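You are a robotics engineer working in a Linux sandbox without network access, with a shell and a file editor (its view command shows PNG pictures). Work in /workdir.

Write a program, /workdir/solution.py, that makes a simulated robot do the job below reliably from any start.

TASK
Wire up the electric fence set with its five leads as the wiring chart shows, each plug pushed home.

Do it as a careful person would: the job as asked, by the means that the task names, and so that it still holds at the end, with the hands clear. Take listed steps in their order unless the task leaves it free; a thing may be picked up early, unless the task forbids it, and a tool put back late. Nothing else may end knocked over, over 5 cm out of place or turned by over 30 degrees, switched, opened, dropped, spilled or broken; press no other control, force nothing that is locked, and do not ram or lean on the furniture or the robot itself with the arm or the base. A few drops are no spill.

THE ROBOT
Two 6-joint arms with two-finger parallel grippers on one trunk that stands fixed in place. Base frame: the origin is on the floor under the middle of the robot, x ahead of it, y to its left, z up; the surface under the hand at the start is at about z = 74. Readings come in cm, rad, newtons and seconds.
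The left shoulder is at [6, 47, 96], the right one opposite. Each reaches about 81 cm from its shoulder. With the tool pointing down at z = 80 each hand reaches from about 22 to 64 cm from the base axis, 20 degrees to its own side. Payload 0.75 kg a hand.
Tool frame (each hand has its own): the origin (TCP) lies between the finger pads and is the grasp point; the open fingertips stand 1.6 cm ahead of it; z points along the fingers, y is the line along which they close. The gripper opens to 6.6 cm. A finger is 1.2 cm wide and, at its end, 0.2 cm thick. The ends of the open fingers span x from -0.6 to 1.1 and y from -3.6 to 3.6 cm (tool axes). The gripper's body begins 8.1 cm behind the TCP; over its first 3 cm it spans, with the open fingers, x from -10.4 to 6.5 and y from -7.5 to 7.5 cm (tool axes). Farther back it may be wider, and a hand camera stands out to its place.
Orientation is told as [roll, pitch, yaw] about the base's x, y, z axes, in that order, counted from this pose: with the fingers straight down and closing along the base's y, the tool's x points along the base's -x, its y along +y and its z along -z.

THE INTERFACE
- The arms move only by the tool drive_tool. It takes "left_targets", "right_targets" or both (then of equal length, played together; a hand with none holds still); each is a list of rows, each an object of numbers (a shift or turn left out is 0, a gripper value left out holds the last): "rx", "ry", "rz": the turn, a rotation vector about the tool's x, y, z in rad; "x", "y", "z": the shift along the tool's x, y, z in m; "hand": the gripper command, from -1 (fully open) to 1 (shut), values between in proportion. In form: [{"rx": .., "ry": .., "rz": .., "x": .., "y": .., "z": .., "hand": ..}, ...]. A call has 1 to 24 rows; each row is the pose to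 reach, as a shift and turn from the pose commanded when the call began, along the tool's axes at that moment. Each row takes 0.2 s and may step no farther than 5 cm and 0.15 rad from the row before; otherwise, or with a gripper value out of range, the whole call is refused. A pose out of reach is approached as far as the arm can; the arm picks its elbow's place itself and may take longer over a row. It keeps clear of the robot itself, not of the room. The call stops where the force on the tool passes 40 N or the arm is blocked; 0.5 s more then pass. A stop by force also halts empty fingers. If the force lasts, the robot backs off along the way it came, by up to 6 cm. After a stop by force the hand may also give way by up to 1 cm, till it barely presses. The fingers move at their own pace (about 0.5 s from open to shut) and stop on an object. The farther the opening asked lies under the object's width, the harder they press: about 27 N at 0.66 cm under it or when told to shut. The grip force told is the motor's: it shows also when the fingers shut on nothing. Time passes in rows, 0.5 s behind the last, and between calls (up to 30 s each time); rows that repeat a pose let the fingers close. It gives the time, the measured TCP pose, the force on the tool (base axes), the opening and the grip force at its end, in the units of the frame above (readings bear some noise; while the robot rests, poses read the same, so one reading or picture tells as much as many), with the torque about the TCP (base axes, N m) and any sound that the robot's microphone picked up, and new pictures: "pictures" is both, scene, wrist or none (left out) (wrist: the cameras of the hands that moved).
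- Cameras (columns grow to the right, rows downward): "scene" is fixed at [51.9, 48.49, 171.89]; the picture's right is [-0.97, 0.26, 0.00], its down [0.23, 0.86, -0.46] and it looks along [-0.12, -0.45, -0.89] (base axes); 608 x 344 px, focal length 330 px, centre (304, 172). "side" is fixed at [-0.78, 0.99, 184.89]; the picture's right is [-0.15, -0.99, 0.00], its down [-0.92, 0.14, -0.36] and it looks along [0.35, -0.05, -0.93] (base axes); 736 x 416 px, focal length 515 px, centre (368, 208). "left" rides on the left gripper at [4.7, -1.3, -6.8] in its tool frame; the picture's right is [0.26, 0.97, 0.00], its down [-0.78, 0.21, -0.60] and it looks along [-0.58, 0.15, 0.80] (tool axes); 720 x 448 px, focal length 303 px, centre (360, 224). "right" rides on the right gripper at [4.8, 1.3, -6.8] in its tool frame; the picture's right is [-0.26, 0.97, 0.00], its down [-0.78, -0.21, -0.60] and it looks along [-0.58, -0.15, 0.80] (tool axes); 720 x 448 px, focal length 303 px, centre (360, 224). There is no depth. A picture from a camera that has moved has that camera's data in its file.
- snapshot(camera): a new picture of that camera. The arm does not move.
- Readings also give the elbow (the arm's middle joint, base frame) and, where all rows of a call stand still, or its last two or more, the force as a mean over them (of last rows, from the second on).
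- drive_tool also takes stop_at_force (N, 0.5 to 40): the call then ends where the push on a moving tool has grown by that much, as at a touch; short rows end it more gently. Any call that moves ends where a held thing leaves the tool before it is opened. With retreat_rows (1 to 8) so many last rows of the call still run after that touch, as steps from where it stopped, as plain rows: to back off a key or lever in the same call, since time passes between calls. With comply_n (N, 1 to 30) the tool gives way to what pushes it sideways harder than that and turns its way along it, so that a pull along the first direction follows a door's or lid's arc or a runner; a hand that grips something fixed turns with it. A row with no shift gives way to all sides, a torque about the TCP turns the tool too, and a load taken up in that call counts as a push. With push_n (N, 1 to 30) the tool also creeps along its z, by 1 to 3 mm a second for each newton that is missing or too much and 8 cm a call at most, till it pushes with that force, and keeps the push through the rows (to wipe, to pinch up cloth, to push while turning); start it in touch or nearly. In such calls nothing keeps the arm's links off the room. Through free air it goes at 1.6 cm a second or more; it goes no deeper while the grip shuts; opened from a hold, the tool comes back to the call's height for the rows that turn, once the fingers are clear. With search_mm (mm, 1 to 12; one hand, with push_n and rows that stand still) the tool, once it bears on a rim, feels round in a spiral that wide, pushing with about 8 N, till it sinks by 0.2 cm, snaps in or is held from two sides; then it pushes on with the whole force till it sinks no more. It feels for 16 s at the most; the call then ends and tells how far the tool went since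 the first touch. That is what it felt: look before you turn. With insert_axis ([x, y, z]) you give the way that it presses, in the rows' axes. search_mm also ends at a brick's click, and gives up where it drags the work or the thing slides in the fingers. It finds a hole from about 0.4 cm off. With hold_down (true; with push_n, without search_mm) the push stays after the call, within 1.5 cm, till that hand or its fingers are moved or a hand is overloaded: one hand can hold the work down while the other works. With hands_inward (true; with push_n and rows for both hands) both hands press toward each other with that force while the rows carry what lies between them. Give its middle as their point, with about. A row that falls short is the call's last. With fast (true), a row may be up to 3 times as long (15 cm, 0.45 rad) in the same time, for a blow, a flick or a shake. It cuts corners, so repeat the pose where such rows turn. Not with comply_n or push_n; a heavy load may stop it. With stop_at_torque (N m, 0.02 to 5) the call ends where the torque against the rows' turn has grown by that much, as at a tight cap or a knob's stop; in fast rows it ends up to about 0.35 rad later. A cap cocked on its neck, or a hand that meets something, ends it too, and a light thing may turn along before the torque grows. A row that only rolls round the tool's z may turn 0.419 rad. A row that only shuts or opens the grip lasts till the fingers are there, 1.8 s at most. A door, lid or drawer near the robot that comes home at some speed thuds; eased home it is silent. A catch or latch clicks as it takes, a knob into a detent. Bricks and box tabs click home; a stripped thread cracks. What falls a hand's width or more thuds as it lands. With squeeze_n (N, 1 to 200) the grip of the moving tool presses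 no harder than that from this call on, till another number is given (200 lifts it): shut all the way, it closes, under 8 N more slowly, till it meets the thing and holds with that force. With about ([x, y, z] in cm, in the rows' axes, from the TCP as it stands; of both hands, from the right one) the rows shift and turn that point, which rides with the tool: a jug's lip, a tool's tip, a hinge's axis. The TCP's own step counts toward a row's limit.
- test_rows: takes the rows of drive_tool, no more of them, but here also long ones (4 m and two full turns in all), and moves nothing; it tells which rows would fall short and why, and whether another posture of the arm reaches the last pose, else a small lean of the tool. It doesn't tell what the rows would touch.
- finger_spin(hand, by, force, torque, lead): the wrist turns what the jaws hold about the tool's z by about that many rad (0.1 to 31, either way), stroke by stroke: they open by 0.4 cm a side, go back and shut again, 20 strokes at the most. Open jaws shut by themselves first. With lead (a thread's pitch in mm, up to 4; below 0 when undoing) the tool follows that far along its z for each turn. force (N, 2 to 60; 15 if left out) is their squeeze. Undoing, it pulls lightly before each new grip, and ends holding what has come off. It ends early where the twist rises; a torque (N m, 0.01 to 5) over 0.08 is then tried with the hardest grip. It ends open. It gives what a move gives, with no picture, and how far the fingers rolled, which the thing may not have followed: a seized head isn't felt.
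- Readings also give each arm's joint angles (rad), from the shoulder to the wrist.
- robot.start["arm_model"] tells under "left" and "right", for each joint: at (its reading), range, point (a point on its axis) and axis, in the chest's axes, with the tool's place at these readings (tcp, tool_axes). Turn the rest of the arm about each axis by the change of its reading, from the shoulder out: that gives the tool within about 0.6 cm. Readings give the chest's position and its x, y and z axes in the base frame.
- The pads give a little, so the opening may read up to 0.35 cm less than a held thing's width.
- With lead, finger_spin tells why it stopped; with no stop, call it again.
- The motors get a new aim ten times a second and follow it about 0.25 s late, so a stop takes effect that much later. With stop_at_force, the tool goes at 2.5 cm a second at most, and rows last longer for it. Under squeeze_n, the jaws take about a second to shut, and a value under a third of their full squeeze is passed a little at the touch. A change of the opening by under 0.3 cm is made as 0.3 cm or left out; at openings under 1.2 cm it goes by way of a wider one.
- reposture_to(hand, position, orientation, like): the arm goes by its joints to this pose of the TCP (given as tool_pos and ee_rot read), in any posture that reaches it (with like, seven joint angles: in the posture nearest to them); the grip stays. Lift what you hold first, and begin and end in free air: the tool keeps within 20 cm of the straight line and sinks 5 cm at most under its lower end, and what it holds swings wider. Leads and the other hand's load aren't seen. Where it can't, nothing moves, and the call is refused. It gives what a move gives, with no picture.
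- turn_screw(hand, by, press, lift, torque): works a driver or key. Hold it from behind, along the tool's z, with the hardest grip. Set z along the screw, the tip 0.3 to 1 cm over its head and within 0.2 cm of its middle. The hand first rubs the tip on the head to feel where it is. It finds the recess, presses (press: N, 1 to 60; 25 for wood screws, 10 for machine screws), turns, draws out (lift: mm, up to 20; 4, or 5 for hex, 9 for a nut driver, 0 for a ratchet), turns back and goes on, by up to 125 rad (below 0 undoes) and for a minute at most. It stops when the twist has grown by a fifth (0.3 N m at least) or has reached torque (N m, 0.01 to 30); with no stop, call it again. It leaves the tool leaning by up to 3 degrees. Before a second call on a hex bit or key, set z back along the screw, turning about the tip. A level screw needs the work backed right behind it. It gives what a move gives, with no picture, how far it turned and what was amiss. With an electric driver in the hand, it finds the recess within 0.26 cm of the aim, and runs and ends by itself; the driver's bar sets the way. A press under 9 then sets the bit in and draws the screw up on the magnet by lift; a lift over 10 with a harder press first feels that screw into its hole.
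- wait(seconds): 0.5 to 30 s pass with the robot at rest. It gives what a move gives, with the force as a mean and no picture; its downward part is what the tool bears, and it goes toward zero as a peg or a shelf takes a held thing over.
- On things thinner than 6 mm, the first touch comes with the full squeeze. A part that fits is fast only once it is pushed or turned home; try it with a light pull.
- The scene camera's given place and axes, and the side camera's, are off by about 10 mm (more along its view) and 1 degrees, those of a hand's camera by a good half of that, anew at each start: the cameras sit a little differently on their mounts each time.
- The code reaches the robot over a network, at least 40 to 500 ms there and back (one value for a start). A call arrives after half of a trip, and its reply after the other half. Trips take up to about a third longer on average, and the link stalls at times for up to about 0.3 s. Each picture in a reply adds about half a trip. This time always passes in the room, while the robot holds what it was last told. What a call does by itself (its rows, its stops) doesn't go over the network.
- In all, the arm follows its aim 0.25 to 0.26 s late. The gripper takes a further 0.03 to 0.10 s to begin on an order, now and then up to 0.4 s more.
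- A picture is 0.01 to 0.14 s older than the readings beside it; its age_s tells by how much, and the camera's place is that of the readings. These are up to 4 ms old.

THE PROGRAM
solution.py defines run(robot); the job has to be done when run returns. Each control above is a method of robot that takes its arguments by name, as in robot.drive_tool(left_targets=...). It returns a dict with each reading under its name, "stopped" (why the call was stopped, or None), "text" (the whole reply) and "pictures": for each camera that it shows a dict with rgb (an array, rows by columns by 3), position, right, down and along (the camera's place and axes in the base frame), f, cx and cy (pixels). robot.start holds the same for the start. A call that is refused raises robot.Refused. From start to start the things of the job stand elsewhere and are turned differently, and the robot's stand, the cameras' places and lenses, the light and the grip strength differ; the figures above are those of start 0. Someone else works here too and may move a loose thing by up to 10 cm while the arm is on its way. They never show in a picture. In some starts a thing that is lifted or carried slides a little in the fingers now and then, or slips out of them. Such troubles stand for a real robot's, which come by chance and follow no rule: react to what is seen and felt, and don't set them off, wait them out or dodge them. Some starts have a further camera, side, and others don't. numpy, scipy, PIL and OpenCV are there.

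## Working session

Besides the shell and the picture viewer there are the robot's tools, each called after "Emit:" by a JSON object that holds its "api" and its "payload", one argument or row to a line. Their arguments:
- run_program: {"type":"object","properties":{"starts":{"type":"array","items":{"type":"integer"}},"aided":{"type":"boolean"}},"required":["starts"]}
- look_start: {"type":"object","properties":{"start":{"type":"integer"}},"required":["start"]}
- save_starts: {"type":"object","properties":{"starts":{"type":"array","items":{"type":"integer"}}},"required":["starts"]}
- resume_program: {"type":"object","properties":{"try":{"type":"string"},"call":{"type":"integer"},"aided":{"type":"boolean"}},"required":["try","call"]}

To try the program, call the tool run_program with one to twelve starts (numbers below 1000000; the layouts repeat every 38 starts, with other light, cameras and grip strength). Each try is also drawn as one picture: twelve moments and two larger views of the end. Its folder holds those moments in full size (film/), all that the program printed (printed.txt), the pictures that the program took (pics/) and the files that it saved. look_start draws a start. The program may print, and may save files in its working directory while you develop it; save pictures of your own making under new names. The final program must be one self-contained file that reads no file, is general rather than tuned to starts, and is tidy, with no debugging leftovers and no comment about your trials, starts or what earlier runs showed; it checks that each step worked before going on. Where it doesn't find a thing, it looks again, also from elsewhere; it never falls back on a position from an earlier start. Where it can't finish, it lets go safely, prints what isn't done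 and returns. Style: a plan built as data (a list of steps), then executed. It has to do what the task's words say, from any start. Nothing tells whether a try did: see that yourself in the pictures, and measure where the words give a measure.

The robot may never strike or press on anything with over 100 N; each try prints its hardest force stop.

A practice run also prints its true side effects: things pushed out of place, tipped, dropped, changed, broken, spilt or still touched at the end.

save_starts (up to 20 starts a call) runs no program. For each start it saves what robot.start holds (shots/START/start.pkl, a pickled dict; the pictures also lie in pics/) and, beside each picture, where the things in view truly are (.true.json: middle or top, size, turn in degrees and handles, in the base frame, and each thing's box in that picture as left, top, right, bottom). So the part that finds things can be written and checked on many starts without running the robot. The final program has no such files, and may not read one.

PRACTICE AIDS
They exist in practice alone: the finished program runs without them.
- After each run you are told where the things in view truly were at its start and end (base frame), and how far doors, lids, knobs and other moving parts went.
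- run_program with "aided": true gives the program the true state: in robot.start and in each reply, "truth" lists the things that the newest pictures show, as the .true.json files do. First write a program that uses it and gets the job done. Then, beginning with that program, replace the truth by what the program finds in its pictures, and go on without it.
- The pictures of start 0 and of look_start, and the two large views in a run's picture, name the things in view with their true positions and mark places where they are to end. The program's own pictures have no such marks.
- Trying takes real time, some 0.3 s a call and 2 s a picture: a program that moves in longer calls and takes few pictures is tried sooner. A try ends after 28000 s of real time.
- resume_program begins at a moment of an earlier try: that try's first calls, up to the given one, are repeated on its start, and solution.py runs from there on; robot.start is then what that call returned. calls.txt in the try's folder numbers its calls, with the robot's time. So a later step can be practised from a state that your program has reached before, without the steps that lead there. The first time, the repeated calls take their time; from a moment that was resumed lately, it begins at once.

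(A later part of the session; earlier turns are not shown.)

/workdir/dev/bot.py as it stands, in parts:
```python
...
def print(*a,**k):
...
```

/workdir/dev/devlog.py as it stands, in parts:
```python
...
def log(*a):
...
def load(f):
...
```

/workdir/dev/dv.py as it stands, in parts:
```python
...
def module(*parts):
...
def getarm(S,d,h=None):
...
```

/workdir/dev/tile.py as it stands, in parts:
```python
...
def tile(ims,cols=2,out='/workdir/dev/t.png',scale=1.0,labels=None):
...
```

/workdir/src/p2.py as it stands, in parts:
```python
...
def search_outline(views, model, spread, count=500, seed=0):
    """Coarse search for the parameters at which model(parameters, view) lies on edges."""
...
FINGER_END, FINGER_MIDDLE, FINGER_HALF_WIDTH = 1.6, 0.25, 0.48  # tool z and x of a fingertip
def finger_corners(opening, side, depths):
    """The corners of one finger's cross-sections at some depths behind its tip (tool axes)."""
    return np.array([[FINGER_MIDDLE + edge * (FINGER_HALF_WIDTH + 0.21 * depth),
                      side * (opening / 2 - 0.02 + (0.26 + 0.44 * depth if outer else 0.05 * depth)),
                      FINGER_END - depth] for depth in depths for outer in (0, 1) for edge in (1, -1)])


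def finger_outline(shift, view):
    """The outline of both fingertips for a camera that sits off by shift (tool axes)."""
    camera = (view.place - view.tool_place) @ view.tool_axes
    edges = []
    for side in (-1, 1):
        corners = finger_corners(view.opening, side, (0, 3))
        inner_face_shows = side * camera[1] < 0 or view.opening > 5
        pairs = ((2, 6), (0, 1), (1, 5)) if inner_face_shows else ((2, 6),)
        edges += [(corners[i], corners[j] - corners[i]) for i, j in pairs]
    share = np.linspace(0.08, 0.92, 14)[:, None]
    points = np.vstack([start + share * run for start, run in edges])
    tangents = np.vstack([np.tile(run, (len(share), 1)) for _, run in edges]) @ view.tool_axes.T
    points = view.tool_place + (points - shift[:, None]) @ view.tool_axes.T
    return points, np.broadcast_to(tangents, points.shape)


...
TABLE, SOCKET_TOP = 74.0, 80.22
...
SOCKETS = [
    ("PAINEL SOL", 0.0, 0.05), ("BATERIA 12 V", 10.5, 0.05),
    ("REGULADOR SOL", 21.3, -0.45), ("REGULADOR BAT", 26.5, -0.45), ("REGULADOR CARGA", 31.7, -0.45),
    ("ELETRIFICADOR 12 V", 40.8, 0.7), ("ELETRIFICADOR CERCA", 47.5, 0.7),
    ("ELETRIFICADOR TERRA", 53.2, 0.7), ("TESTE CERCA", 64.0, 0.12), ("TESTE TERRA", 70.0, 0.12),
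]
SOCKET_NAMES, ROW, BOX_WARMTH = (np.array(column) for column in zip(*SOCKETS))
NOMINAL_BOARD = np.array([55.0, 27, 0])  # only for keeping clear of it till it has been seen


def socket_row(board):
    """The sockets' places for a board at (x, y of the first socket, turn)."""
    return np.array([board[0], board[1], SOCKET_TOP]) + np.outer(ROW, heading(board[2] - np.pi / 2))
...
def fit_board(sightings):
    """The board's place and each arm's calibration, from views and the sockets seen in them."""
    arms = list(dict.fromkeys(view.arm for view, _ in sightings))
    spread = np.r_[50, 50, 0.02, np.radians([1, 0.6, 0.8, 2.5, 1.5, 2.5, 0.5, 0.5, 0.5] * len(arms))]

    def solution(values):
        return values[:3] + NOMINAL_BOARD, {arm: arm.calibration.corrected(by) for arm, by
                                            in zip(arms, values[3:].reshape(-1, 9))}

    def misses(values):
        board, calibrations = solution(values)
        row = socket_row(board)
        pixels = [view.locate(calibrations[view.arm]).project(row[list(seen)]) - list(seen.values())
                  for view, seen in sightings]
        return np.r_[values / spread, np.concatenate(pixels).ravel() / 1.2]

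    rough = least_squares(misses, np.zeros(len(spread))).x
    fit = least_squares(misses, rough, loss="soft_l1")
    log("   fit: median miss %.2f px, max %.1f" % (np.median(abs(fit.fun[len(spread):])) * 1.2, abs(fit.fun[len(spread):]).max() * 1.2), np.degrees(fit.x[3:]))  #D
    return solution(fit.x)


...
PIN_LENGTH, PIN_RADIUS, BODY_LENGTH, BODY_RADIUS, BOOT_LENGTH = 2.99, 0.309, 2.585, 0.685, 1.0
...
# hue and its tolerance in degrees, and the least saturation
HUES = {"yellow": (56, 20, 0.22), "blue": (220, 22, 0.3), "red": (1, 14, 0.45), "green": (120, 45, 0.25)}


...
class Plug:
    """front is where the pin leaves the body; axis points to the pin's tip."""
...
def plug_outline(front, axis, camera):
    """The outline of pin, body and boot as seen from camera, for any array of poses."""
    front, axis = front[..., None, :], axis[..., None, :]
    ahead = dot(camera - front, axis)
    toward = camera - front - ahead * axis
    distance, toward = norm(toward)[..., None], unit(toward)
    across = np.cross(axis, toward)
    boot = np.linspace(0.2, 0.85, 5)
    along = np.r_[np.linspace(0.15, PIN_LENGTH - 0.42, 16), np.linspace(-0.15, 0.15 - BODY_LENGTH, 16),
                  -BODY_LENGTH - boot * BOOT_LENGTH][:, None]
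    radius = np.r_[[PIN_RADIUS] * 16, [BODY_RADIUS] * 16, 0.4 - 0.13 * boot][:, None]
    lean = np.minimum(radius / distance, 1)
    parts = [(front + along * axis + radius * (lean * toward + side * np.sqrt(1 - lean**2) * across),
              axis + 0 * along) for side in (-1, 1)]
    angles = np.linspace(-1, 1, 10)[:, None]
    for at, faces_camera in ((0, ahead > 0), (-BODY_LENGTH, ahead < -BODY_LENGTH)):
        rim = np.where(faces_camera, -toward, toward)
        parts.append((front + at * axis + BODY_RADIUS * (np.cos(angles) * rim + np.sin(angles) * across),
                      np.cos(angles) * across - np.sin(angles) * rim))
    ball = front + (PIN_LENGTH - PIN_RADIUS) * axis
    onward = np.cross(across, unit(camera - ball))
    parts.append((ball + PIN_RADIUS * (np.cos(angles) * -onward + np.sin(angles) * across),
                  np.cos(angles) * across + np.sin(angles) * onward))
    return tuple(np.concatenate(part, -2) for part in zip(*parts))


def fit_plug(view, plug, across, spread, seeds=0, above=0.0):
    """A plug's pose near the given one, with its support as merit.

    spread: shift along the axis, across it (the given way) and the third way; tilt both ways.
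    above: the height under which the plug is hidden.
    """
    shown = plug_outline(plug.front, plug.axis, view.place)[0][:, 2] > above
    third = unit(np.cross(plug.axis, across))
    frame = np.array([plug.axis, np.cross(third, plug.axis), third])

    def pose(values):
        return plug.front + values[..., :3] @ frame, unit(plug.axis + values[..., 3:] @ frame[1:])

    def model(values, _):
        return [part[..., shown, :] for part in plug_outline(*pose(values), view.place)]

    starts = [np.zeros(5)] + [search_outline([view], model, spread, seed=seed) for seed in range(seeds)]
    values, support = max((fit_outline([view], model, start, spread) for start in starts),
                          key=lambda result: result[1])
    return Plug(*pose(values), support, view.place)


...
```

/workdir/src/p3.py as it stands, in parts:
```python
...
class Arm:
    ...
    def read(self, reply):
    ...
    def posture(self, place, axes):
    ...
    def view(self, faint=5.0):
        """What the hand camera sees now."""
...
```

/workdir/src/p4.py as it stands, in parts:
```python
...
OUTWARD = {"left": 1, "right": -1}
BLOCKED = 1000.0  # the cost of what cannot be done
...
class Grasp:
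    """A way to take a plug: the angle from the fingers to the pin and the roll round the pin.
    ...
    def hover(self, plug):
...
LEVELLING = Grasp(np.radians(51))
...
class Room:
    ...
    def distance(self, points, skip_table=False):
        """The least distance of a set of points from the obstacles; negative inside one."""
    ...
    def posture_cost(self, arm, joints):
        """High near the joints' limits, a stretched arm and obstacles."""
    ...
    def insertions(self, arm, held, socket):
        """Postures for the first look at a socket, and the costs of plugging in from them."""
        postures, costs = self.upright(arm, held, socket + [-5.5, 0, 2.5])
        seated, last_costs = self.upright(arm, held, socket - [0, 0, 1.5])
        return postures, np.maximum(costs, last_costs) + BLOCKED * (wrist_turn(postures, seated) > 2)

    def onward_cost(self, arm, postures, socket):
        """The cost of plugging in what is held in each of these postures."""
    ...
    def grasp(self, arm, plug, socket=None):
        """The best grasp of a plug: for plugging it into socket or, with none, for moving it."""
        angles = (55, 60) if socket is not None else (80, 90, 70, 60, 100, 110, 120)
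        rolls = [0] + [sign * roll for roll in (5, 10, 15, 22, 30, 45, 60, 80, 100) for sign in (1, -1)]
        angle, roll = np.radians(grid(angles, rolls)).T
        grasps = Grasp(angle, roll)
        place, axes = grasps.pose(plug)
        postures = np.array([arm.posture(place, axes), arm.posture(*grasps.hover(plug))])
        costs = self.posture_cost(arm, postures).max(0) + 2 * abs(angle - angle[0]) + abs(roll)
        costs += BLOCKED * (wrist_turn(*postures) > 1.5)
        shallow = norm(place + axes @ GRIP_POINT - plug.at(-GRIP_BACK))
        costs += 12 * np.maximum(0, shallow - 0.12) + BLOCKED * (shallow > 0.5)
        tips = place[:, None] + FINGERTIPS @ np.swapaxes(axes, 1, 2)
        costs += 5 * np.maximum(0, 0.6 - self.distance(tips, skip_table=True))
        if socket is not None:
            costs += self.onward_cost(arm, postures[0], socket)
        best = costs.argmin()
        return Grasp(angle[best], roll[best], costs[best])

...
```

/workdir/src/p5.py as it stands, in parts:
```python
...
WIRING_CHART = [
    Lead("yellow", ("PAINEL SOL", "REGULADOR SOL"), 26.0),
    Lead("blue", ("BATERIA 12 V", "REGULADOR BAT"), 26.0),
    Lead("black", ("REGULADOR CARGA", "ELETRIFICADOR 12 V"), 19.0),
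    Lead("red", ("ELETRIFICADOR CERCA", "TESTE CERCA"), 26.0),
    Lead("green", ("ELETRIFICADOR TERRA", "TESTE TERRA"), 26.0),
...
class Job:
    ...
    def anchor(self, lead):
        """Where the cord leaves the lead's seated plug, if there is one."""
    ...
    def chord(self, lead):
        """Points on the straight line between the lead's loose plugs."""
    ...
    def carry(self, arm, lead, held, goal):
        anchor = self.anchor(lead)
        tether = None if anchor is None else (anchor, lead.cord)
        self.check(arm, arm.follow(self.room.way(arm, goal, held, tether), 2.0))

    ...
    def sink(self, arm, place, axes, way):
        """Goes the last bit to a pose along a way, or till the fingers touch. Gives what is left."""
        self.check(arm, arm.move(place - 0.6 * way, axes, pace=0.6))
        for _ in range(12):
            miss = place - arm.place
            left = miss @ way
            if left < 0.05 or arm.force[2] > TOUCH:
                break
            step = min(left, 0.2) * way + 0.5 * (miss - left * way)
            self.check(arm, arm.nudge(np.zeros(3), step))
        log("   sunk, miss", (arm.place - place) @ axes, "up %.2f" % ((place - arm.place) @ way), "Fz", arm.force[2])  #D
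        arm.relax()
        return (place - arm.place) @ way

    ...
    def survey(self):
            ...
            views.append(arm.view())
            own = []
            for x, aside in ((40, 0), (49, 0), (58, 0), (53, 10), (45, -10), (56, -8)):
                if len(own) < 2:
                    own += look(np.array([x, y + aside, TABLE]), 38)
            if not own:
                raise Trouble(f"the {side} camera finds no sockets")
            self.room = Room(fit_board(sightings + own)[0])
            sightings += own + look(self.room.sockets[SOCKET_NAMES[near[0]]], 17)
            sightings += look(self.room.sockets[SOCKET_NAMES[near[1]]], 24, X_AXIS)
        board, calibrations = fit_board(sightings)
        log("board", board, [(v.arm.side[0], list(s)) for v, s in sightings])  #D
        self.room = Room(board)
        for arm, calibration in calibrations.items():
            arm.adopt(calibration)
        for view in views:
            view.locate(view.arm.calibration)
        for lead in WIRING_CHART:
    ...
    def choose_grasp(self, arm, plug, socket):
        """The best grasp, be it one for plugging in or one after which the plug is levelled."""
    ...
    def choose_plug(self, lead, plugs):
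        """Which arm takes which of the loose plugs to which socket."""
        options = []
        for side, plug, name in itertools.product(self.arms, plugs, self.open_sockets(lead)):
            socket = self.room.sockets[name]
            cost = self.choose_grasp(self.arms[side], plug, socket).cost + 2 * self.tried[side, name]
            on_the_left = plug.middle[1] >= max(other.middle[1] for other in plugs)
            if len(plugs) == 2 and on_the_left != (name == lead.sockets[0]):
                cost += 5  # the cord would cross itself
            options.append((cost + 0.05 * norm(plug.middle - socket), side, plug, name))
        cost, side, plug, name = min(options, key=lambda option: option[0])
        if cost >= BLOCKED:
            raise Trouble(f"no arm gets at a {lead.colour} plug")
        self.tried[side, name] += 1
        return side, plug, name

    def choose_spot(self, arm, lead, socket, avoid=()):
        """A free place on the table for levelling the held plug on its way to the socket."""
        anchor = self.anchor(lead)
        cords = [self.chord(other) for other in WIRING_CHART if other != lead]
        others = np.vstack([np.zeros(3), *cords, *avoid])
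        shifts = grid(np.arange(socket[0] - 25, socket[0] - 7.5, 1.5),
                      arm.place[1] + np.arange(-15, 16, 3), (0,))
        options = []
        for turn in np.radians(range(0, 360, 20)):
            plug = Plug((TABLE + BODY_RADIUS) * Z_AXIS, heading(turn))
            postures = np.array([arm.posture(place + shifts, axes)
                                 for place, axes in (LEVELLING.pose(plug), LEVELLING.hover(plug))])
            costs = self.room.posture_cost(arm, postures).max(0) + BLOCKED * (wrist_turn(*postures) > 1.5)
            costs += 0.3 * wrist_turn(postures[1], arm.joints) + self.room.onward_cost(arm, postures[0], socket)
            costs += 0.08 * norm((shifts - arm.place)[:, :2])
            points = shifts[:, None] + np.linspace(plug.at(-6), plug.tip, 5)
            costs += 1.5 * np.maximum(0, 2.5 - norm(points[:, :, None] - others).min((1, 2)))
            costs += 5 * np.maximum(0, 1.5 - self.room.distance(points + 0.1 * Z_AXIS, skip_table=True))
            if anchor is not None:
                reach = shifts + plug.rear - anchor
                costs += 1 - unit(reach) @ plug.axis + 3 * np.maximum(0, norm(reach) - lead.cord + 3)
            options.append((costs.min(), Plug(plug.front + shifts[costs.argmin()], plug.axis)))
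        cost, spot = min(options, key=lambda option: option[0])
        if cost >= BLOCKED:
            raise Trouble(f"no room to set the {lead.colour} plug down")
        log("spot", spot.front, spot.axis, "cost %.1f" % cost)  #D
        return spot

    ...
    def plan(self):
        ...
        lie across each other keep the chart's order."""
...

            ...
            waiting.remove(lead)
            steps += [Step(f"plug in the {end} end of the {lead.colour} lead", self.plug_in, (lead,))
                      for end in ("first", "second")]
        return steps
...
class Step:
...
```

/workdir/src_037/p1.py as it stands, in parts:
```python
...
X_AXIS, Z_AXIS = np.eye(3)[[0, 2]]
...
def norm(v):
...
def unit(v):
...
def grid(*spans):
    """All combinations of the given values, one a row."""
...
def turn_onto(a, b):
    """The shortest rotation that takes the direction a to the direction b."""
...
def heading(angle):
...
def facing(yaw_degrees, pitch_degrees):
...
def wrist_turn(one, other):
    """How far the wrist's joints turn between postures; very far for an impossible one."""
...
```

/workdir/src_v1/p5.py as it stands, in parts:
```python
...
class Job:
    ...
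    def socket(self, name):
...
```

```bash
cd /workdir; python - <<'E'
def sub(s,a,b):
    assert s.count(a)==1,(a,s.count(a)); return s.replace(a,b)
def between(s,a,b,new):
    i=s.index(a); j=s.index(b,i); return s[:i]+new+s[j:]
p='src/p2.py'; s=open(p).read()
s=between(s,'    return np.array([[FINGER_MIDDLE + edge','def finger_outline','''    depth, outer, edge = grid(depths, (0, 1), (1, -1)).T
    out = opening / 2 - 0.02 + np.where(outer, 0.26 + 0.44 * depth, 0.05 * depth)
    return np.column_stack([FINGER_MIDDLE + edge * (FINGER_HALF_WIDTH + 0.21 * depth), side * out,
                            FINGER_END - depth])


''')
s=between(s,'    ("PAINEL SOL", 0.0, 0.05)',']\nSOCKET_NAMES','''    ("PAINEL SOL", 0.0, 0.05),
    ("BATERIA 12 V", 10.5, 0.05),
    ("REGULADOR SOL", 21.3, -0.45),
    ("REGULADOR BAT", 26.5, -0.45),
    ("REGULADOR CARGA", 31.7, -0.45),
    ("ELETRIFICADOR 12 V", 40.8, 0.7),
    ("ELETRIFICADOR CERCA", 47.5, 0.7),
    ("ELETRIFICADOR TERRA", 53.2, 0.7),
    ("TESTE CERCA", 64.0, 0.12),
    ("TESTE TERRA", 70.0, 0.12),
''')
s=sub(s,'''    spread = np.r_[50, 50, 0.02, np.radians([1, 0.6, 0.8, 2.5, 1.5, 2.5, 0.5, 0.5, 0.5] * len(arms))]
''','''    errors = np.radians([1, 0.6, 0.8, 2.5, 1.5, 2.5, 0.5, 0.5, 0.5])  # of joints and camera
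    spread = np.r_[50, 50, 0.02, np.tile(errors, len(arms))]
''')
s=sub(s,'''HUES = {"yellow": (56, 20, 0.22), "blue": (220, 22, 0.3), "red": (1, 14, 0.45), "green": (120, 45, 0.25)}''','''HUES = {"yellow": (56, 20, 0.22), "blue": (220, 22, 0.3), "red": (1, 14, 0.45),
        "green": (120, 45, 0.25)}''')
s=between(s,'    along = np.r_[np.linspace(0.15, PIN_LENGTH','    ball = front','''    along = np.r_[np.linspace(0.15, PIN_LENGTH - 0.42, 16),
                  np.linspace(-0.15, 0.15 - BODY_LENGTH, 16),
                  -BODY_LENGTH - boot * BOOT_LENGTH][:, None]
    radius = np.r_[[PIN_RADIUS] * 16, [BODY_RADIUS] * 16, 0.4 - 0.13 * boot][:, None]
    lean = np.minimum(radius / distance, 1)
    middle = front + along * axis + radius * lean * toward
    parts = [(middle + side * radius * np.sqrt(1 - lean**2) * across, axis + 0 * along)
             for side in (-1, 1)]
    angles = np.linspace(-1, 1, 10)[:, None]
    cos, sin = np.cos(angles), np.sin(angles)
    for at, faces_camera in ((0, ahead > 0), (-BODY_LENGTH, ahead < -BODY_LENGTH)):
        rim = np.where(faces_camera, -toward, toward)
        parts.append((front + at * axis + BODY_RADIUS * (cos * rim + sin * across),
                      cos * across - sin * rim))
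''')
s=sub(s,'''    parts.append((ball + PIN_RADIUS * (np.cos(angles) * -onward + np.sin(angles) * across),
                  np.cos(angles) * across + np.sin(angles) * onward))''','''    parts.append((ball + PIN_RADIUS * (sin * across - cos * onward), cos * across + sin * onward))''')
s=sub(s,'''    starts = [np.zeros(5)] + [search_outline([view], model, spread, seed=seed) for seed in range(seeds)]
''','''    starts = [np.zeros(5)] + [search_outline([view], model, spread, seed=k) for k in range(seeds)]
''')
open(p,'w').write(s)
p='src/p4.py'; s=open(p).read()
s=sub(s,'''        return postures, np.maximum(costs, last_costs) + BLOCKED * (wrist_turn(postures, seated) > 2)
''','''        wrist_flips = wrist_turn(postures, seated) > 2
        return postures, np.maximum(costs, last_costs) + BLOCKED * wrist_flips
''')
s=sub(s,'''        rolls = [0] + [sign * roll for roll in (5, 10, 15, 22, 30, 45, 60, 80, 100) for sign in (1, -1)]
''','''        rolls = np.r_[0, np.outer((5, 10, 15, 22, 30, 45, 60, 80, 100), (1, -1)).ravel()]
''')
open(p,'w').write(s)
p='src/p5.py'; s=open(p).read()
s=sub(s,'"""Goes the last bit to a pose along a way, or till the fingers touch. Gives what is left."""','"""Goes the last bit to a pose along a way, or till a touch. Gives the way that is left."""')
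s=sub(s,'''            cost = self.choose_grasp(self.arms[side], plug, socket).cost + 2 * self.tried[side, name]
''','''            cost = self.choose_grasp(self.arms[side], plug, socket).cost
            cost += 2 * self.tried[side, name]
''')
s=between(s,'        anchor = self.anchor(lead)\n        cords =','        cost, spot = min(','''        room, anchor = self.room, self.anchor(lead)
        cords = [self.chord(other) for other in WIRING_CHART if other != lead]
        others = np.vstack([np.zeros(3), *cords, *avoid])
        shifts = grid(np.arange(socket[0] - 25, socket[0] - 7.5, 1.5),
                      arm.place[1] + np.arange(-15, 16, 3), (0,))
        options = []
        for turn in np.radians(range(0, 360, 20)):
            plug = Plug((TABLE + BODY_RADIUS) * Z_AXIS, heading(turn))
            low, high = (arm.posture(place + shifts, axes)
                         for place, axes in (LEVELLING.pose(plug), LEVELLING.hover(plug)))
            costs = np.maximum(room.posture_cost(arm, low), room.posture_cost(arm, high))
            costs += BLOCKED * (wrist_turn(low, high) > 1.5) + room.onward_cost(arm, low, socket)
            costs += 0.3 * wrist_turn(high, arm.joints) + 0.08 * norm((shifts - arm.place)[:, :2])
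            points = shifts[:, None] + np.linspace(plug.at(-6), plug.tip, 5)
            costs += 1.5 * np.maximum(0, 2.5 - norm(points[:, :, None] - others).min((1, 2)))
            costs += 5 * np.maximum(0, 1.5 - room.distance(points + 0.1 * Z_AXIS, skip_table=True))
            if anchor is not None:
                reach = shifts + plug.rear - anchor
                costs += 1 - unit(reach) @ plug.axis
                costs += 3 * np.maximum(0, norm(reach) - lead.cord + 3)
            options.append((costs.min(), Plug(plug.front + shifts[costs.argmin()], plug.axis)))
''')
s=sub(s,'''            steps += [Step(f"plug in the {end} end of the {lead.colour} lead", self.plug_in, (lead,))
''','''            steps += [Step(f"plug in the {lead.colour} lead's {end} end", self.plug_in, (lead,))
''')
open(p,'w').write(s)
E
python dev/build.py final p1 p2 p3 p4 p5; python dev/names.py; cd dev; python - <<'E'
from dv import *
import types
A=module('p1','p2'); B=types.ModuleType('B'); sys.modules['B']=B; exec(open('../src_037/p1.py').read()+open('../src_037/p2.py').read(),B.__dict__)
print(abs(A.finger_corners(2.1,-1,(0,3))-B.finger_corners(2.1,-1,(0,3))).max())
f,a,c=np.random.rand(4,3),A.unit(np.random.rand(4,3)),np.array([3,9,5.])
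print([abs(x-y).max() for x,y in zip(A.plug_outline(f,a,c),B.plug_outline(f,a,c))])
E
cd ..; cat > dev/sum.sh <<'E'
#!/bin/bash
# short summary of a run's log
for d in "$@"; do echo "== $d  home: $(grep -c 'is home\.' $d/log.txt) $(grep -o '^  \[[0-9]*\] t=[0-9]*' $d/log.txt | tail -1)"; awk '/^  \[[0-9]+\]/{n=$1; if ($0 ~ /stopped|left the tool|thud/ && $0 !~ /it sank and bears/) print n, substr($0, index($0,"stopped"),110)} /^plug in/{w=$3" "$4" "$5} /^   gap/{if ($2>0.1||$4<0.45||$6==0) print n,w,$1,$2,$4,$6} /^Could not|^NOT|CRASH|Error/{print n, $0}' $d/log.txt | sed "s/Could not plug in the//" | cut -c1-140; done
E
python dev/build.py dev p1 p2 p3 p4 p5
```

```text
undefined set()
unused ['_', '__init__']
long lines 0 of 1624
0.0
[np.float64(4.440892098500626e-16), np.float64(0.0)]
```

```bash
cd /workdir; cat src/x_two.py; python dev/build.py dev p1 p2 p3 p4 p5 x_two
```

```text
def run(robot):
    job = Job(robot)
    if execute([Step("find the board and the leads", job.survey)]):
        execute(job.plan()[:2], 1)
```

Emit:
{"api": "run_program", "payload": {
  "starts": [44,42],
  "aided": true
}}

```text
start 44: the program ran to its end; ended at 366 s after 203 calls; force stops 0; side effects: none; picture: runs/048_start44/film.png
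truly, at the start (base frame, cm): yellow lead middle [41.4, 7.6, 74.3]; yellow jack plug middle [42.8, 25.2, 74.7], turned 175.0 degrees; yellow jack plug middle [40.1, -10.1, 74.7], turned 175.0 degrees; blue lead middle [35.2, 8.4, 74.3]; blue jack plug middle [34.8, 26.1, 74.7], turned -179.0 degrees; blue jack plug middle [35.7, -9.3, 74.7], turned -179.0 degrees; black lead middle [28.9, -26.8, 74.3]; black jack plug middle [30.5, -12.7, 74.7], turned 174.0 degrees; black jack plug middle [27.4, -40.9, 74.7], turned 174.0 degrees; red lead middle [34.7, -45.7, 74.4]; red jack plug middle [34.8, -27.9, 74.7], turned 178.0 degrees; red jack plug middle [34.9, -63.4, 74.7], turned -180.0 degrees; green lead middle [36.1, -42.2, 74.3]; green jack plug middle [41.0, -25.6, 74.7], turned 172.0 degrees; green jack plug middle [29.4, -58.4, 74.7], turned 161.0 degrees
truly, at the end (base frame, cm): yellow lead middle [46.9, 6.6, 86.4]; yellow jack plug middle [50.0, 17.5, 80.5], turned -131.0 degrees; yellow jack plug middle [50.0, -3.8, 80.5], turned 150.0 degrees; blue lead middle [36.0, 8.6, 74.3]; blue jack plug middle [34.7, 26.2, 74.7], turned -177.0 degrees; blue jack plug middle [35.6, -9.1, 74.7], turned 172.0 degrees; black lead middle [28.9, -26.8, 74.3]; black jack plug middle [30.5, -12.7, 74.7], turned 174.0 degrees; black jack plug middle [27.4, -40.9, 74.7], turned 174.0 degrees; red lead middle [34.7, -45.7, 74.4]; red jack plug middle [34.8, -27.9, 74.7], turned 178.0 degrees; red jack plug middle [34.9, -63.4, 74.7], turned -180.0 degrees; green lead middle [36.1, -42.2, 74.3]; green jack plug middle [41.0, -25.6, 74.7], turned 172.0 degrees; green jack plug middle [29.4, -58.4, 74.7], turned 161.0 degrees; wiring chart middle [72.6, -12.5, 87.4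], turned -86.0 degrees

start 42: the program ran to its end; ended at 235 s after 126 calls; force stops 0; side effects: none; picture: runs/048_start42/film.png
truly, at the start (base frame, cm): yellow lead middle [40.5, 18.0, 74.3]; yellow jack plug middle [41.6, 35.7, 74.7], turned 176.0 degrees; yellow jack plug middle [39.4, 0.4, 74.7], turned 176.0 degrees; blue lead middle [35.9, 13.6, 74.3]; blue jack plug middle [36.4, 31.2, 74.7], turned 178.0 degrees; blue jack plug middle [35.4, -4.1, 74.7], turned 178.0 degrees; black lead middle [30.3, -21.5, 74.3]; black jack plug middle [28.1, -7.5, 74.7], turned -178.0 degrees; black jack plug middle [35.4, -34.6, 74.7], turned -154.0 degrees; red lead middle [32.7, -37.7, 74.3]; red jack plug middle [32.9, -20.0, 74.7], turned 180.0 degrees; red jack plug middle [32.6, -55.4, 74.7], turned 179.0 degrees; green lead middle [40.0, -33.7, 74.3]; green jack plug middle [39.1, -16.0, 74.7], turned -177.0 degrees; green jack plug middle [41.0, -51.4, 74.7], turned -177.0 degrees
truly, at the end (base frame, cm): yellow lead middle [51.0, 17.4, 88.2]; yellow jack plug middle [50.0, 27.5, 80.5], turned -24.0 degrees; yellow jack plug middle [50.0, 6.2, 80.5], turned 95.0 degrees; blue lead middle [35.9, 13.6, 74.3]; blue jack plug middle [36.4, 31.2, 74.7], turned 178.0 degrees; blue jack plug middle [35.4, -4.1, 74.7], turned 178.0 degrees; black lead middle [30.3, -21.5, 74.3]; black jack plug middle [28.1, -7.5, 74.7], turned -178.0 degrees; black jack plug middle [35.4, -34.6, 74.7], turned -154.0 degrees; red lead middle [32.7, -37.7, 74.3]; red jack plug middle [32.9, -20.0, 74.7], turned 180.0 degrees; red jack plug middle [32.6, -55.4, 74.7], turned 179.0 degrees; green lead middle [40.0, -33.7, 74.3]; green jack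 plug middle [39.1, -16.0, 74.7], turned -177.0 degrees; green jack plug middle [41.0, -51.4, 74.7], turned -177.0 degrees
```

```bash
cd /workdir; dev/sum.sh runs/048_*; grep -v "^  \[\|candidate\|wide\|   miss\|     push" runs/048_start44/log.txt | sed 's/np.float64//g; s/array//g' | cut -c1-150 | tail -n +12
```

```text
== runs/048_start42  home: 2   [126] t=235
== runs/048_start44  home: 2   [203] t=366
[56]  yellow lead's first end: the socket does not show.
[91]  yellow lead's first end: the socket does not show.
found yellow [(([43.81, 24.3 , 74.44]), ([ 0.1 ,  0.99, -0.01]), (0.95)), (([40.67, -9.21, 74.59]), ([-0.09, -1.  , -0.01]), (0.79))] expected [([43.8
   truth [('yel', [42.8, 25.2, 74.7], 175.0, 90), ('yel', [40.1, -10.1, 74.7], 175.0, 90)]
plug in yellow REGULADOR SOL left [40.67 -9.21 74.59]
   size up [40.54 -9.11 74.85] [-0.08 -1.   -0.02] -> [-0.09 -1.   -0.  ] planes 0.86
   sized [40.69 -9.19 74.69] [-0.09 -1.   -0.  ] 0.63
   truth [('yel', [42.8, 25.2, 74.7], 175.0, 90), ('yel', [40.1, -10.1, 74.7], 175.0, 90)]
grasp [60. 10.] cost 2.9
   refind [40.69 -9.03 74.69] [-0.09 -1.    0.  ] moved [-0.    0.16  0.  ] 1.18 1
   refind [40.71 -8.98 74.69] [-0.09 -1.   -0.  ] moved [0.01 0.05 0.  ] 1.10 1
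   sunk, miss [ 0.08 -0.05 -0.01] up 0.05 Fz 10.0
   held [ 1.36 -0.07  1.83] back 1.27 depth 1.22 angle 61.5 skew -0.9 tip [ 3.99 -0.12  3.25] 0.70
   held [ 1.34 -0.07  1.85] back 1.24 depth 1.26 angle 61.6 skew -1.1 tip [ 3.97 -0.13  3.27] 0.66
   ring [50.53 -4.01 80.24] moved [-0.17 -0.04  0.02] 0.05
   held [ 1.34 -0.07  1.85] back 1.24 depth 1.26 angle 61.6 skew -1.2 tip [ 3.97 -0.13  3.27] 0.65
   ring [50.7  -3.97 80.22] moved [0. 0. 0.] 0.00
   held [ 1.34 -0.07  1.86] back 1.24 depth 1.26 angle 61.3 skew -1.1 tip [ 3.96 -0.13  3.29] 0.66
   ring [50.56 -4.06 80.17] moved [-0.14 -0.09 -0.05] 0.01
spot [31.7  -3.73 74.69] [-0.17 -0.98  0.  ] cost 3.3
   sunk, miss [ 0.33 -0.02 -0.23] up 0.38 Fz 10.8
Could not plug in the yellow lead's first end: the socket does not show.
found yellow [(([31.81, -2.44, 74.68]), ([-0.52, -0.85,  0.  ]), (1.09)), (([44.74, 26.72, 74.48]), ([0.64, 0.77, 0.05]), (1.01))] expected [([43.81, 
   truth [('yel', [44.2, 27.5, 74.7], 141.0, 90), ('yel', [30.6, -3.4, 74.7], 149.0, 90)]
plug in yellow PAINEL SOL left [44.74 26.72 74.48]
   size up [44.48 26.71 74.85] [ 0.66  0.75 -0.04] -> [ 0.65  0.76 -0.02] planes 0.82
   sized [44.6  26.61 74.69] [ 0.65  0.76 -0.02] 0.73
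   truth [('yel', [44.2, 27.5, 74.7], 141.0, 90), ('yel', [30.6, -3.4, 74.7], 149.0, 90)]
grasp [60. -5.] cost 1.2
   refind [44.52 26.53 74.69] [0.63 0.77 0.01] moved [-0.07 -0.08  0.  ] 1.18 1
   refind [44.49 26.5  74.69] [ 0.64  0.77 -0.  ] moved [-0.03 -0.03  0.  ] 1.18 1
   sunk, miss [ 0.04  0.07 -0.14] up 0.14 Fz 11.0
   held [ 1.52 -0.06  1.87] back 1.44 depth 1.19 angle 61.8 skew -0.7 tip [ 4.16 -0.1   3.28] 0.68
   held [ 1.55 -0.06  1.85] back 1.46 depth 1.18 angle 62.6 skew -0.6 tip [ 4.2  -0.09  3.23] 0.65
   ring [50.77 17.2  80.24] moved [-0.26 -0.12  0.02] 0.41
   held [ 1.55 -0.06  1.86] back 1.46 depth 1.20 angle 63.3 skew -0.7 tip [ 4.22 -0.1   3.2 ] 0.65
   ring [51.02 17.32 80.22] moved [0. 0. 0.] 0.00
   held [ 1.55 -0.07  1.87] back 1.45 depth 1.22 angle 63.7 skew -0.8 tip [ 4.23 -0.11  3.19] 0.62
   ring [51.02 17.32 80.22] moved [0. 0. 0.] 0.00
spot [42.52 22.49 74.69] [-0.17 -0.98  0.  ] cost 2.9
   sunk, miss [ 0.3  -0.13 -0.15] up 0.31 Fz 11.5
Could not plug in the yellow lead's first end: the socket does not show.
found yellow [(([41.28,  7.78, 74.77]), ([-0.88, -0.47, -0.12]), (1.02)), (([42.32, 24.77, 74.74]), ([-0.39, -0.92, -0.07]), (1.02))] expected [([31.8
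   truth [('yel', [40.9, 23.8, 74.7], -23.0, 90), ('yel', [39.6, 7.4, 74.7], 126.0, 82)]
plug in yellow PAINEL SOL left [42.32 24.77 74.74]
   size up [42.07 24.83 74.85] [-0.4  -0.92 -0.01] -> [-0.4  -0.92 -0.01] planes 0.78
   sized [42.21 24.69 74.69] [-0.39 -0.92 -0.01] 0.64
   truth [('yel', [40.9, 23.8, 74.7], -23.0, 90), ('yel', [39.6, 7.4, 74.7], 126.0, 82)]
grasp [55.  0.] cost 0.9
   refind [42.31 24.77 74.69] [-0.41 -0.91 -0.01] moved [0.1  0.08 0.  ] 1.12 1
   refind [42.29 24.79 74.69] [-0.41 -0.91  0.  ] moved [-0.02  0.01  0.  ] 1.31 1
   sunk, miss [-0.04 -0.   -0.04] up 0.01 Fz 4.6
   held [ 1.44 -0.06  1.79] back 1.43 depth 0.99 angle 56.2 skew -0.3 tip [ 3.92 -0.07  3.46] 0.74
   held [ 1.44 -0.06  1.78] back 1.43 depth 0.99 angle 56.6 skew -0.3 tip [ 3.94 -0.07  3.42] 0.65
   ring [50.78 17.18 80.28] moved [-0.24 -0.14  0.06] 0.98
   held [ 1.45 -0.06  1.78] back 1.42 depth 1.01 angle 57.0 skew -0.3 tip [ 3.95 -0.07  3.41] 0.65
   ring [50.8  17.24 80.22] moved [ 0.02  0.06 -0.06] 0.63
   held [ 1.45 -0.06  1.77] back 1.43 depth 1.00 angle 57.1 skew -0.4 tip [ 3.96 -0.08  3.39] 0.61
   ring [50.8  17.24 80.22] moved [0. 0. 0.] 0.00
   entry depth 0.33
   light push depth 1.64
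   held [ 1.44 -0.05  1.77] back 1.40 depth 1.02 angle 57.7 skew 0.1 tip [ 3.96 -0.04  3.37] 0.73
   pushed front over hole [-0.12 -0.27 -0.16] snap True fingers 0.66 Fz 24.5
   gap -0.00 support 0.89 snap 1 hole [50.8  17.24 80.22]
   truth [('yel', [50.0, 17.5, 80.5], -131.0, 0)]
The yellow plug in PAINEL SOL is home.
found yellow [(([39.09,  5.64, 74.67]), ([-0.63,  0.77, -0.09]), (0.8))] expected []
   truth [('yel', [50.0, 17.5, 80.5], -131.0, 0), ('yel', [37.6, 6.5, 74.7], 43.0, 90)]
plug in yellow REGULADOR SOL right [39.09  5.64 74.67]
   size up [38.74  5.4  74.49] [-0.65  0.76 -0.02] -> [-0.64  0.77 -0.04] planes 0.78
   sized [38.56  5.31 74.69] [-0.64  0.77 -0.04] 0.70
   truth [('yel', [50.0, 17.5, 80.5], -131.0, 0), ('yel', [37.6, 6.5, 74.7], 43.0, 90)]
grasp [ 80. -10.] cost 4.3
   refind [38.87  5.54 74.69] [-0.66  0.75 -0.04] moved [0.31 0.23 0.  ] 1.10 1
   refind [38.87  5.52 74.69] [-0.66  0.75 -0.04] moved [ 0.   -0.02  0.  ] 1.04 1
   sunk, miss [ 0.12 -0.08  0.17] up -0.14 Fz 7.4
   held [1.45 0.01 1.31] back 1.20 depth 1.26 angle 87.5 skew 1.0 tip [4.44 0.06 1.44] 0.66
spot [31.7  11.03 74.69] [-0.17  0.98  0.  ] cost 3.5
   sunk, miss [ 0.1  -0.03  0.06] up 0.02 Fz 8.3
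   held [ 1.41 -0.02  1.76] back 1.37 depth 1.04 angle 58.2 skew -0.1 tip [ 3.95 -0.02  3.34] 0.80
   held [ 1.42 -0.01  1.74] back 1.38 depth 1.01 angle 57.9 skew -0.2 tip [ 3.95 -0.02  3.33] 0.84
   held [ 1.41 -0.    1.74] back 1.36 depth 1.02 angle 58.4 skew 0.1 tip [3.96 0.   3.31] 0.75
   ring [50.45 -4.17 79.95] moved [-0.25 -0.2  -0.27] 0.96
   held [ 1.41 -0.    1.73] back 1.37 depth 1.02 angle 58.4 skew 0.0 tip [ 3.96 -0.    3.3 ] 0.74
   ring [50.47 -4.19 79.95] moved [ 0.02 -0.02  0.01] 0.86
   held [ 1.42 -0.    1.73] back 1.37 depth 1.02 angle 58.6 skew 0.0 tip [ 3.97 -0.    3.29] 0.73
   ring [50.44 -4.16 79.99] moved [-0.03  0.03  0.04] 0.86
   entry depth 0.16
   light push depth 1.59
   held [ 1.41 -0.01  1.73] back 1.37 depth 1.02 angle 58.6 skew -0.4 tip [ 3.97 -0.03  3.29] 0.69
   pushed front over hole [ 0.67 -1.27 -0.52] snap True fingers 0.58 Fz 24.4
   gap 0.00 support 0.88 snap 1 hole [50.44 -4.16 79.99]
   truth [('yel', [50.0, -3.8, 80.5], 150.0, 0)]
The yellow plug in REGULADOR SOL is home.
```

```bash
cd /workdir/dev; ls ../runs/048_start44/d | head -30 | tr '\n' ' '; python - <<'E'
from dv import *
S=module('p1','p2','p3','p4'); g=S
import re
for run in sorted(glob.glob('../runs/037_*')+glob.glob('../runs/048_*')):
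  for side in ('left','right'):
    for f in sorted(glob.glob(run+'/d/*.pkl'))[14:]:
        d=pickle.load(open(f,'rb'))
        if d['side']==side: break
    d=load(f); arm=getarm(S,d); v=arm.view(); c=arm.calibration
    out=[]
    for ang in (55,62):
        held=S.Grasp(np.radians(ang)).held(S.Plug(np.zeros(3),S.X_AXIS))
        axes=S.facing(0,-55); axes=S.turn_onto(axes@held.axis,-S.Z_AXIS)@axes
        ahead=S.X_AXIS; aside=np.cross(ahead,S.Z_AXIS)*S.OUTWARD[side]
        def px(back,beside,up):
            tip=-back*ahead+beside*aside+up*S.Z_AXIS; cam=tip+axes@(c.camera-held.tip); l=-cam@axes@c.camera_axes
            return l[:2]/l[2]*v.focal+v.centre
        out.append([int(px(*p)[1]) for p in ((0,0,0),(3.5,2.6,1.8),(4,-2,2),(1.6,1.5,.9),(5,2.6,1.2),(2.6,1.6,.7),(4,2,.8))])
    print(run[8:],side[0],'f%.0f'%v.focal,out)
E
```

```text
0001.pkl 0002.pkl 0003.pkl 0004.pkl 0005.pkl 0006.pkl 0007.pkl 0009.pkl 0010.pkl 0011.pkl 0012.pkl 0013.pkl 0014.pkl 0015.pkl 0016.pkl 0017.pkl 0018.pkl 0019.pkl 0020.pkl 0021.pkl 0035.pkl 0037.pkl 0038.pkl 0039.pkl 0057.pkl 0058.pkl 0059.pkl 0060.pkl 0061.pkl 0062.pkl 037_start0 l f303 [[45, 65, 35, 57, 93, 75, 89], [36, 47, 12, 42, 74, 60, 73]]
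037_start0 r f303 [[42, 65, 33, 55, 94, 75, 90], [31, 45, 8, 40, 74, 59, 72]]
037_start12 l f303 [[57, 72, 44, 66, 97, 82, 95], [50, 56, 23, 53, 80, 69, 79]]
037_start12 r f303 [[50, 68, 39, 60, 94, 78, 91], [42, 50, 17, 47, 77, 64, 75]]
037_start15 l f303 [[7, 40, 8, 26, 71, 48, 66], [-4, 19, -17, 9, 51, 31, 47]]
037_start15 r f303 [[32, 57, 26, 46, 86, 66, 82], [22, 38, 3, 31, 67, 50, 64]]
037_start20 l f303 [[68, 81, 53, 75, 105, 91, 103], [61, 64, 33, 63, 88, 78, 88]]
037_start20 r f303 [[60, 76, 46, 69, 102, 87, 100], [52, 59, 24, 56, 84, 73, 84]]
037_start23 l f303 [[76, 87, 60, 82, 110, 97, 108], [70, 72, 41, 71, 94, 85, 94]]
037_start23 r f303 [[19, 51, 17, 37, 82, 60, 77], [7, 29, -8, 20, 61, 42, 58]]
037_start3 l f303 [[61, 75, 47, 69, 99, 85, 97], [54, 59, 27, 57, 83, 72, 82]]
037_start3 r f303 [[27, 56, 23, 43, 86, 65, 81], [16, 35, -1, 27, 66, 48, 63]]
037_start30 l f303 [[34, 61, 27, 49, 91, 71, 87], [23, 40, 1, 33, 71, 54, 68]]
037_start30 r f303 [[28, 55, 23, 43, 85, 64, 81], [17, 35, -1, 27, 65, 48, 62]]
037_start4 l f303 [[46, 66, 36, 57, 94, 76, 90], [37, 47, 13, 43, 75, 61, 73]]
037_start4 r f303 [[45, 66, 36, 56, 92, 75, 89], [36, 48, 14, 43, 74, 60, 72]]
037_start6 l f303 [[51, 71, 40, 62, 97, 80, 94], [42, 52, 18, 48, 79, 65, 77]]
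037_start6 r f303 [[39, 63, 31, 53, 91, 72, 88], [29, 43, 7, 37, 72, 56, 70]]
037_start9 l f303 [[62, 76, 48, 70, 100, 85, 98], [55, 59, 28, 57, 83, 72, 82]]
037_start9 r f303 [[20, 53, 18, 39, 85, 62, 80], [8, 31, -8, 21, 63, 44, 60]]
048_start42 l f303 [[43, 66, 34, 56, 94, 76, 91], [33, 46, 9, 40, 75, 60, 73]]
048_start42 r f303 [[43, 26, 63, 29, 61, 50, 63], [33, 2, 41, 11, 39, 32, 43]]
048_start44 l f303 [[-8, 33, -2, 15, 67, 40, 61], [-24, 9, -31, -4, 45, 21, 40]]
048_start44 r f303 [[50, 70, 40, 61, 97, 79, 93], [41, 52, 18, 47, 79, 65, 77]]
```

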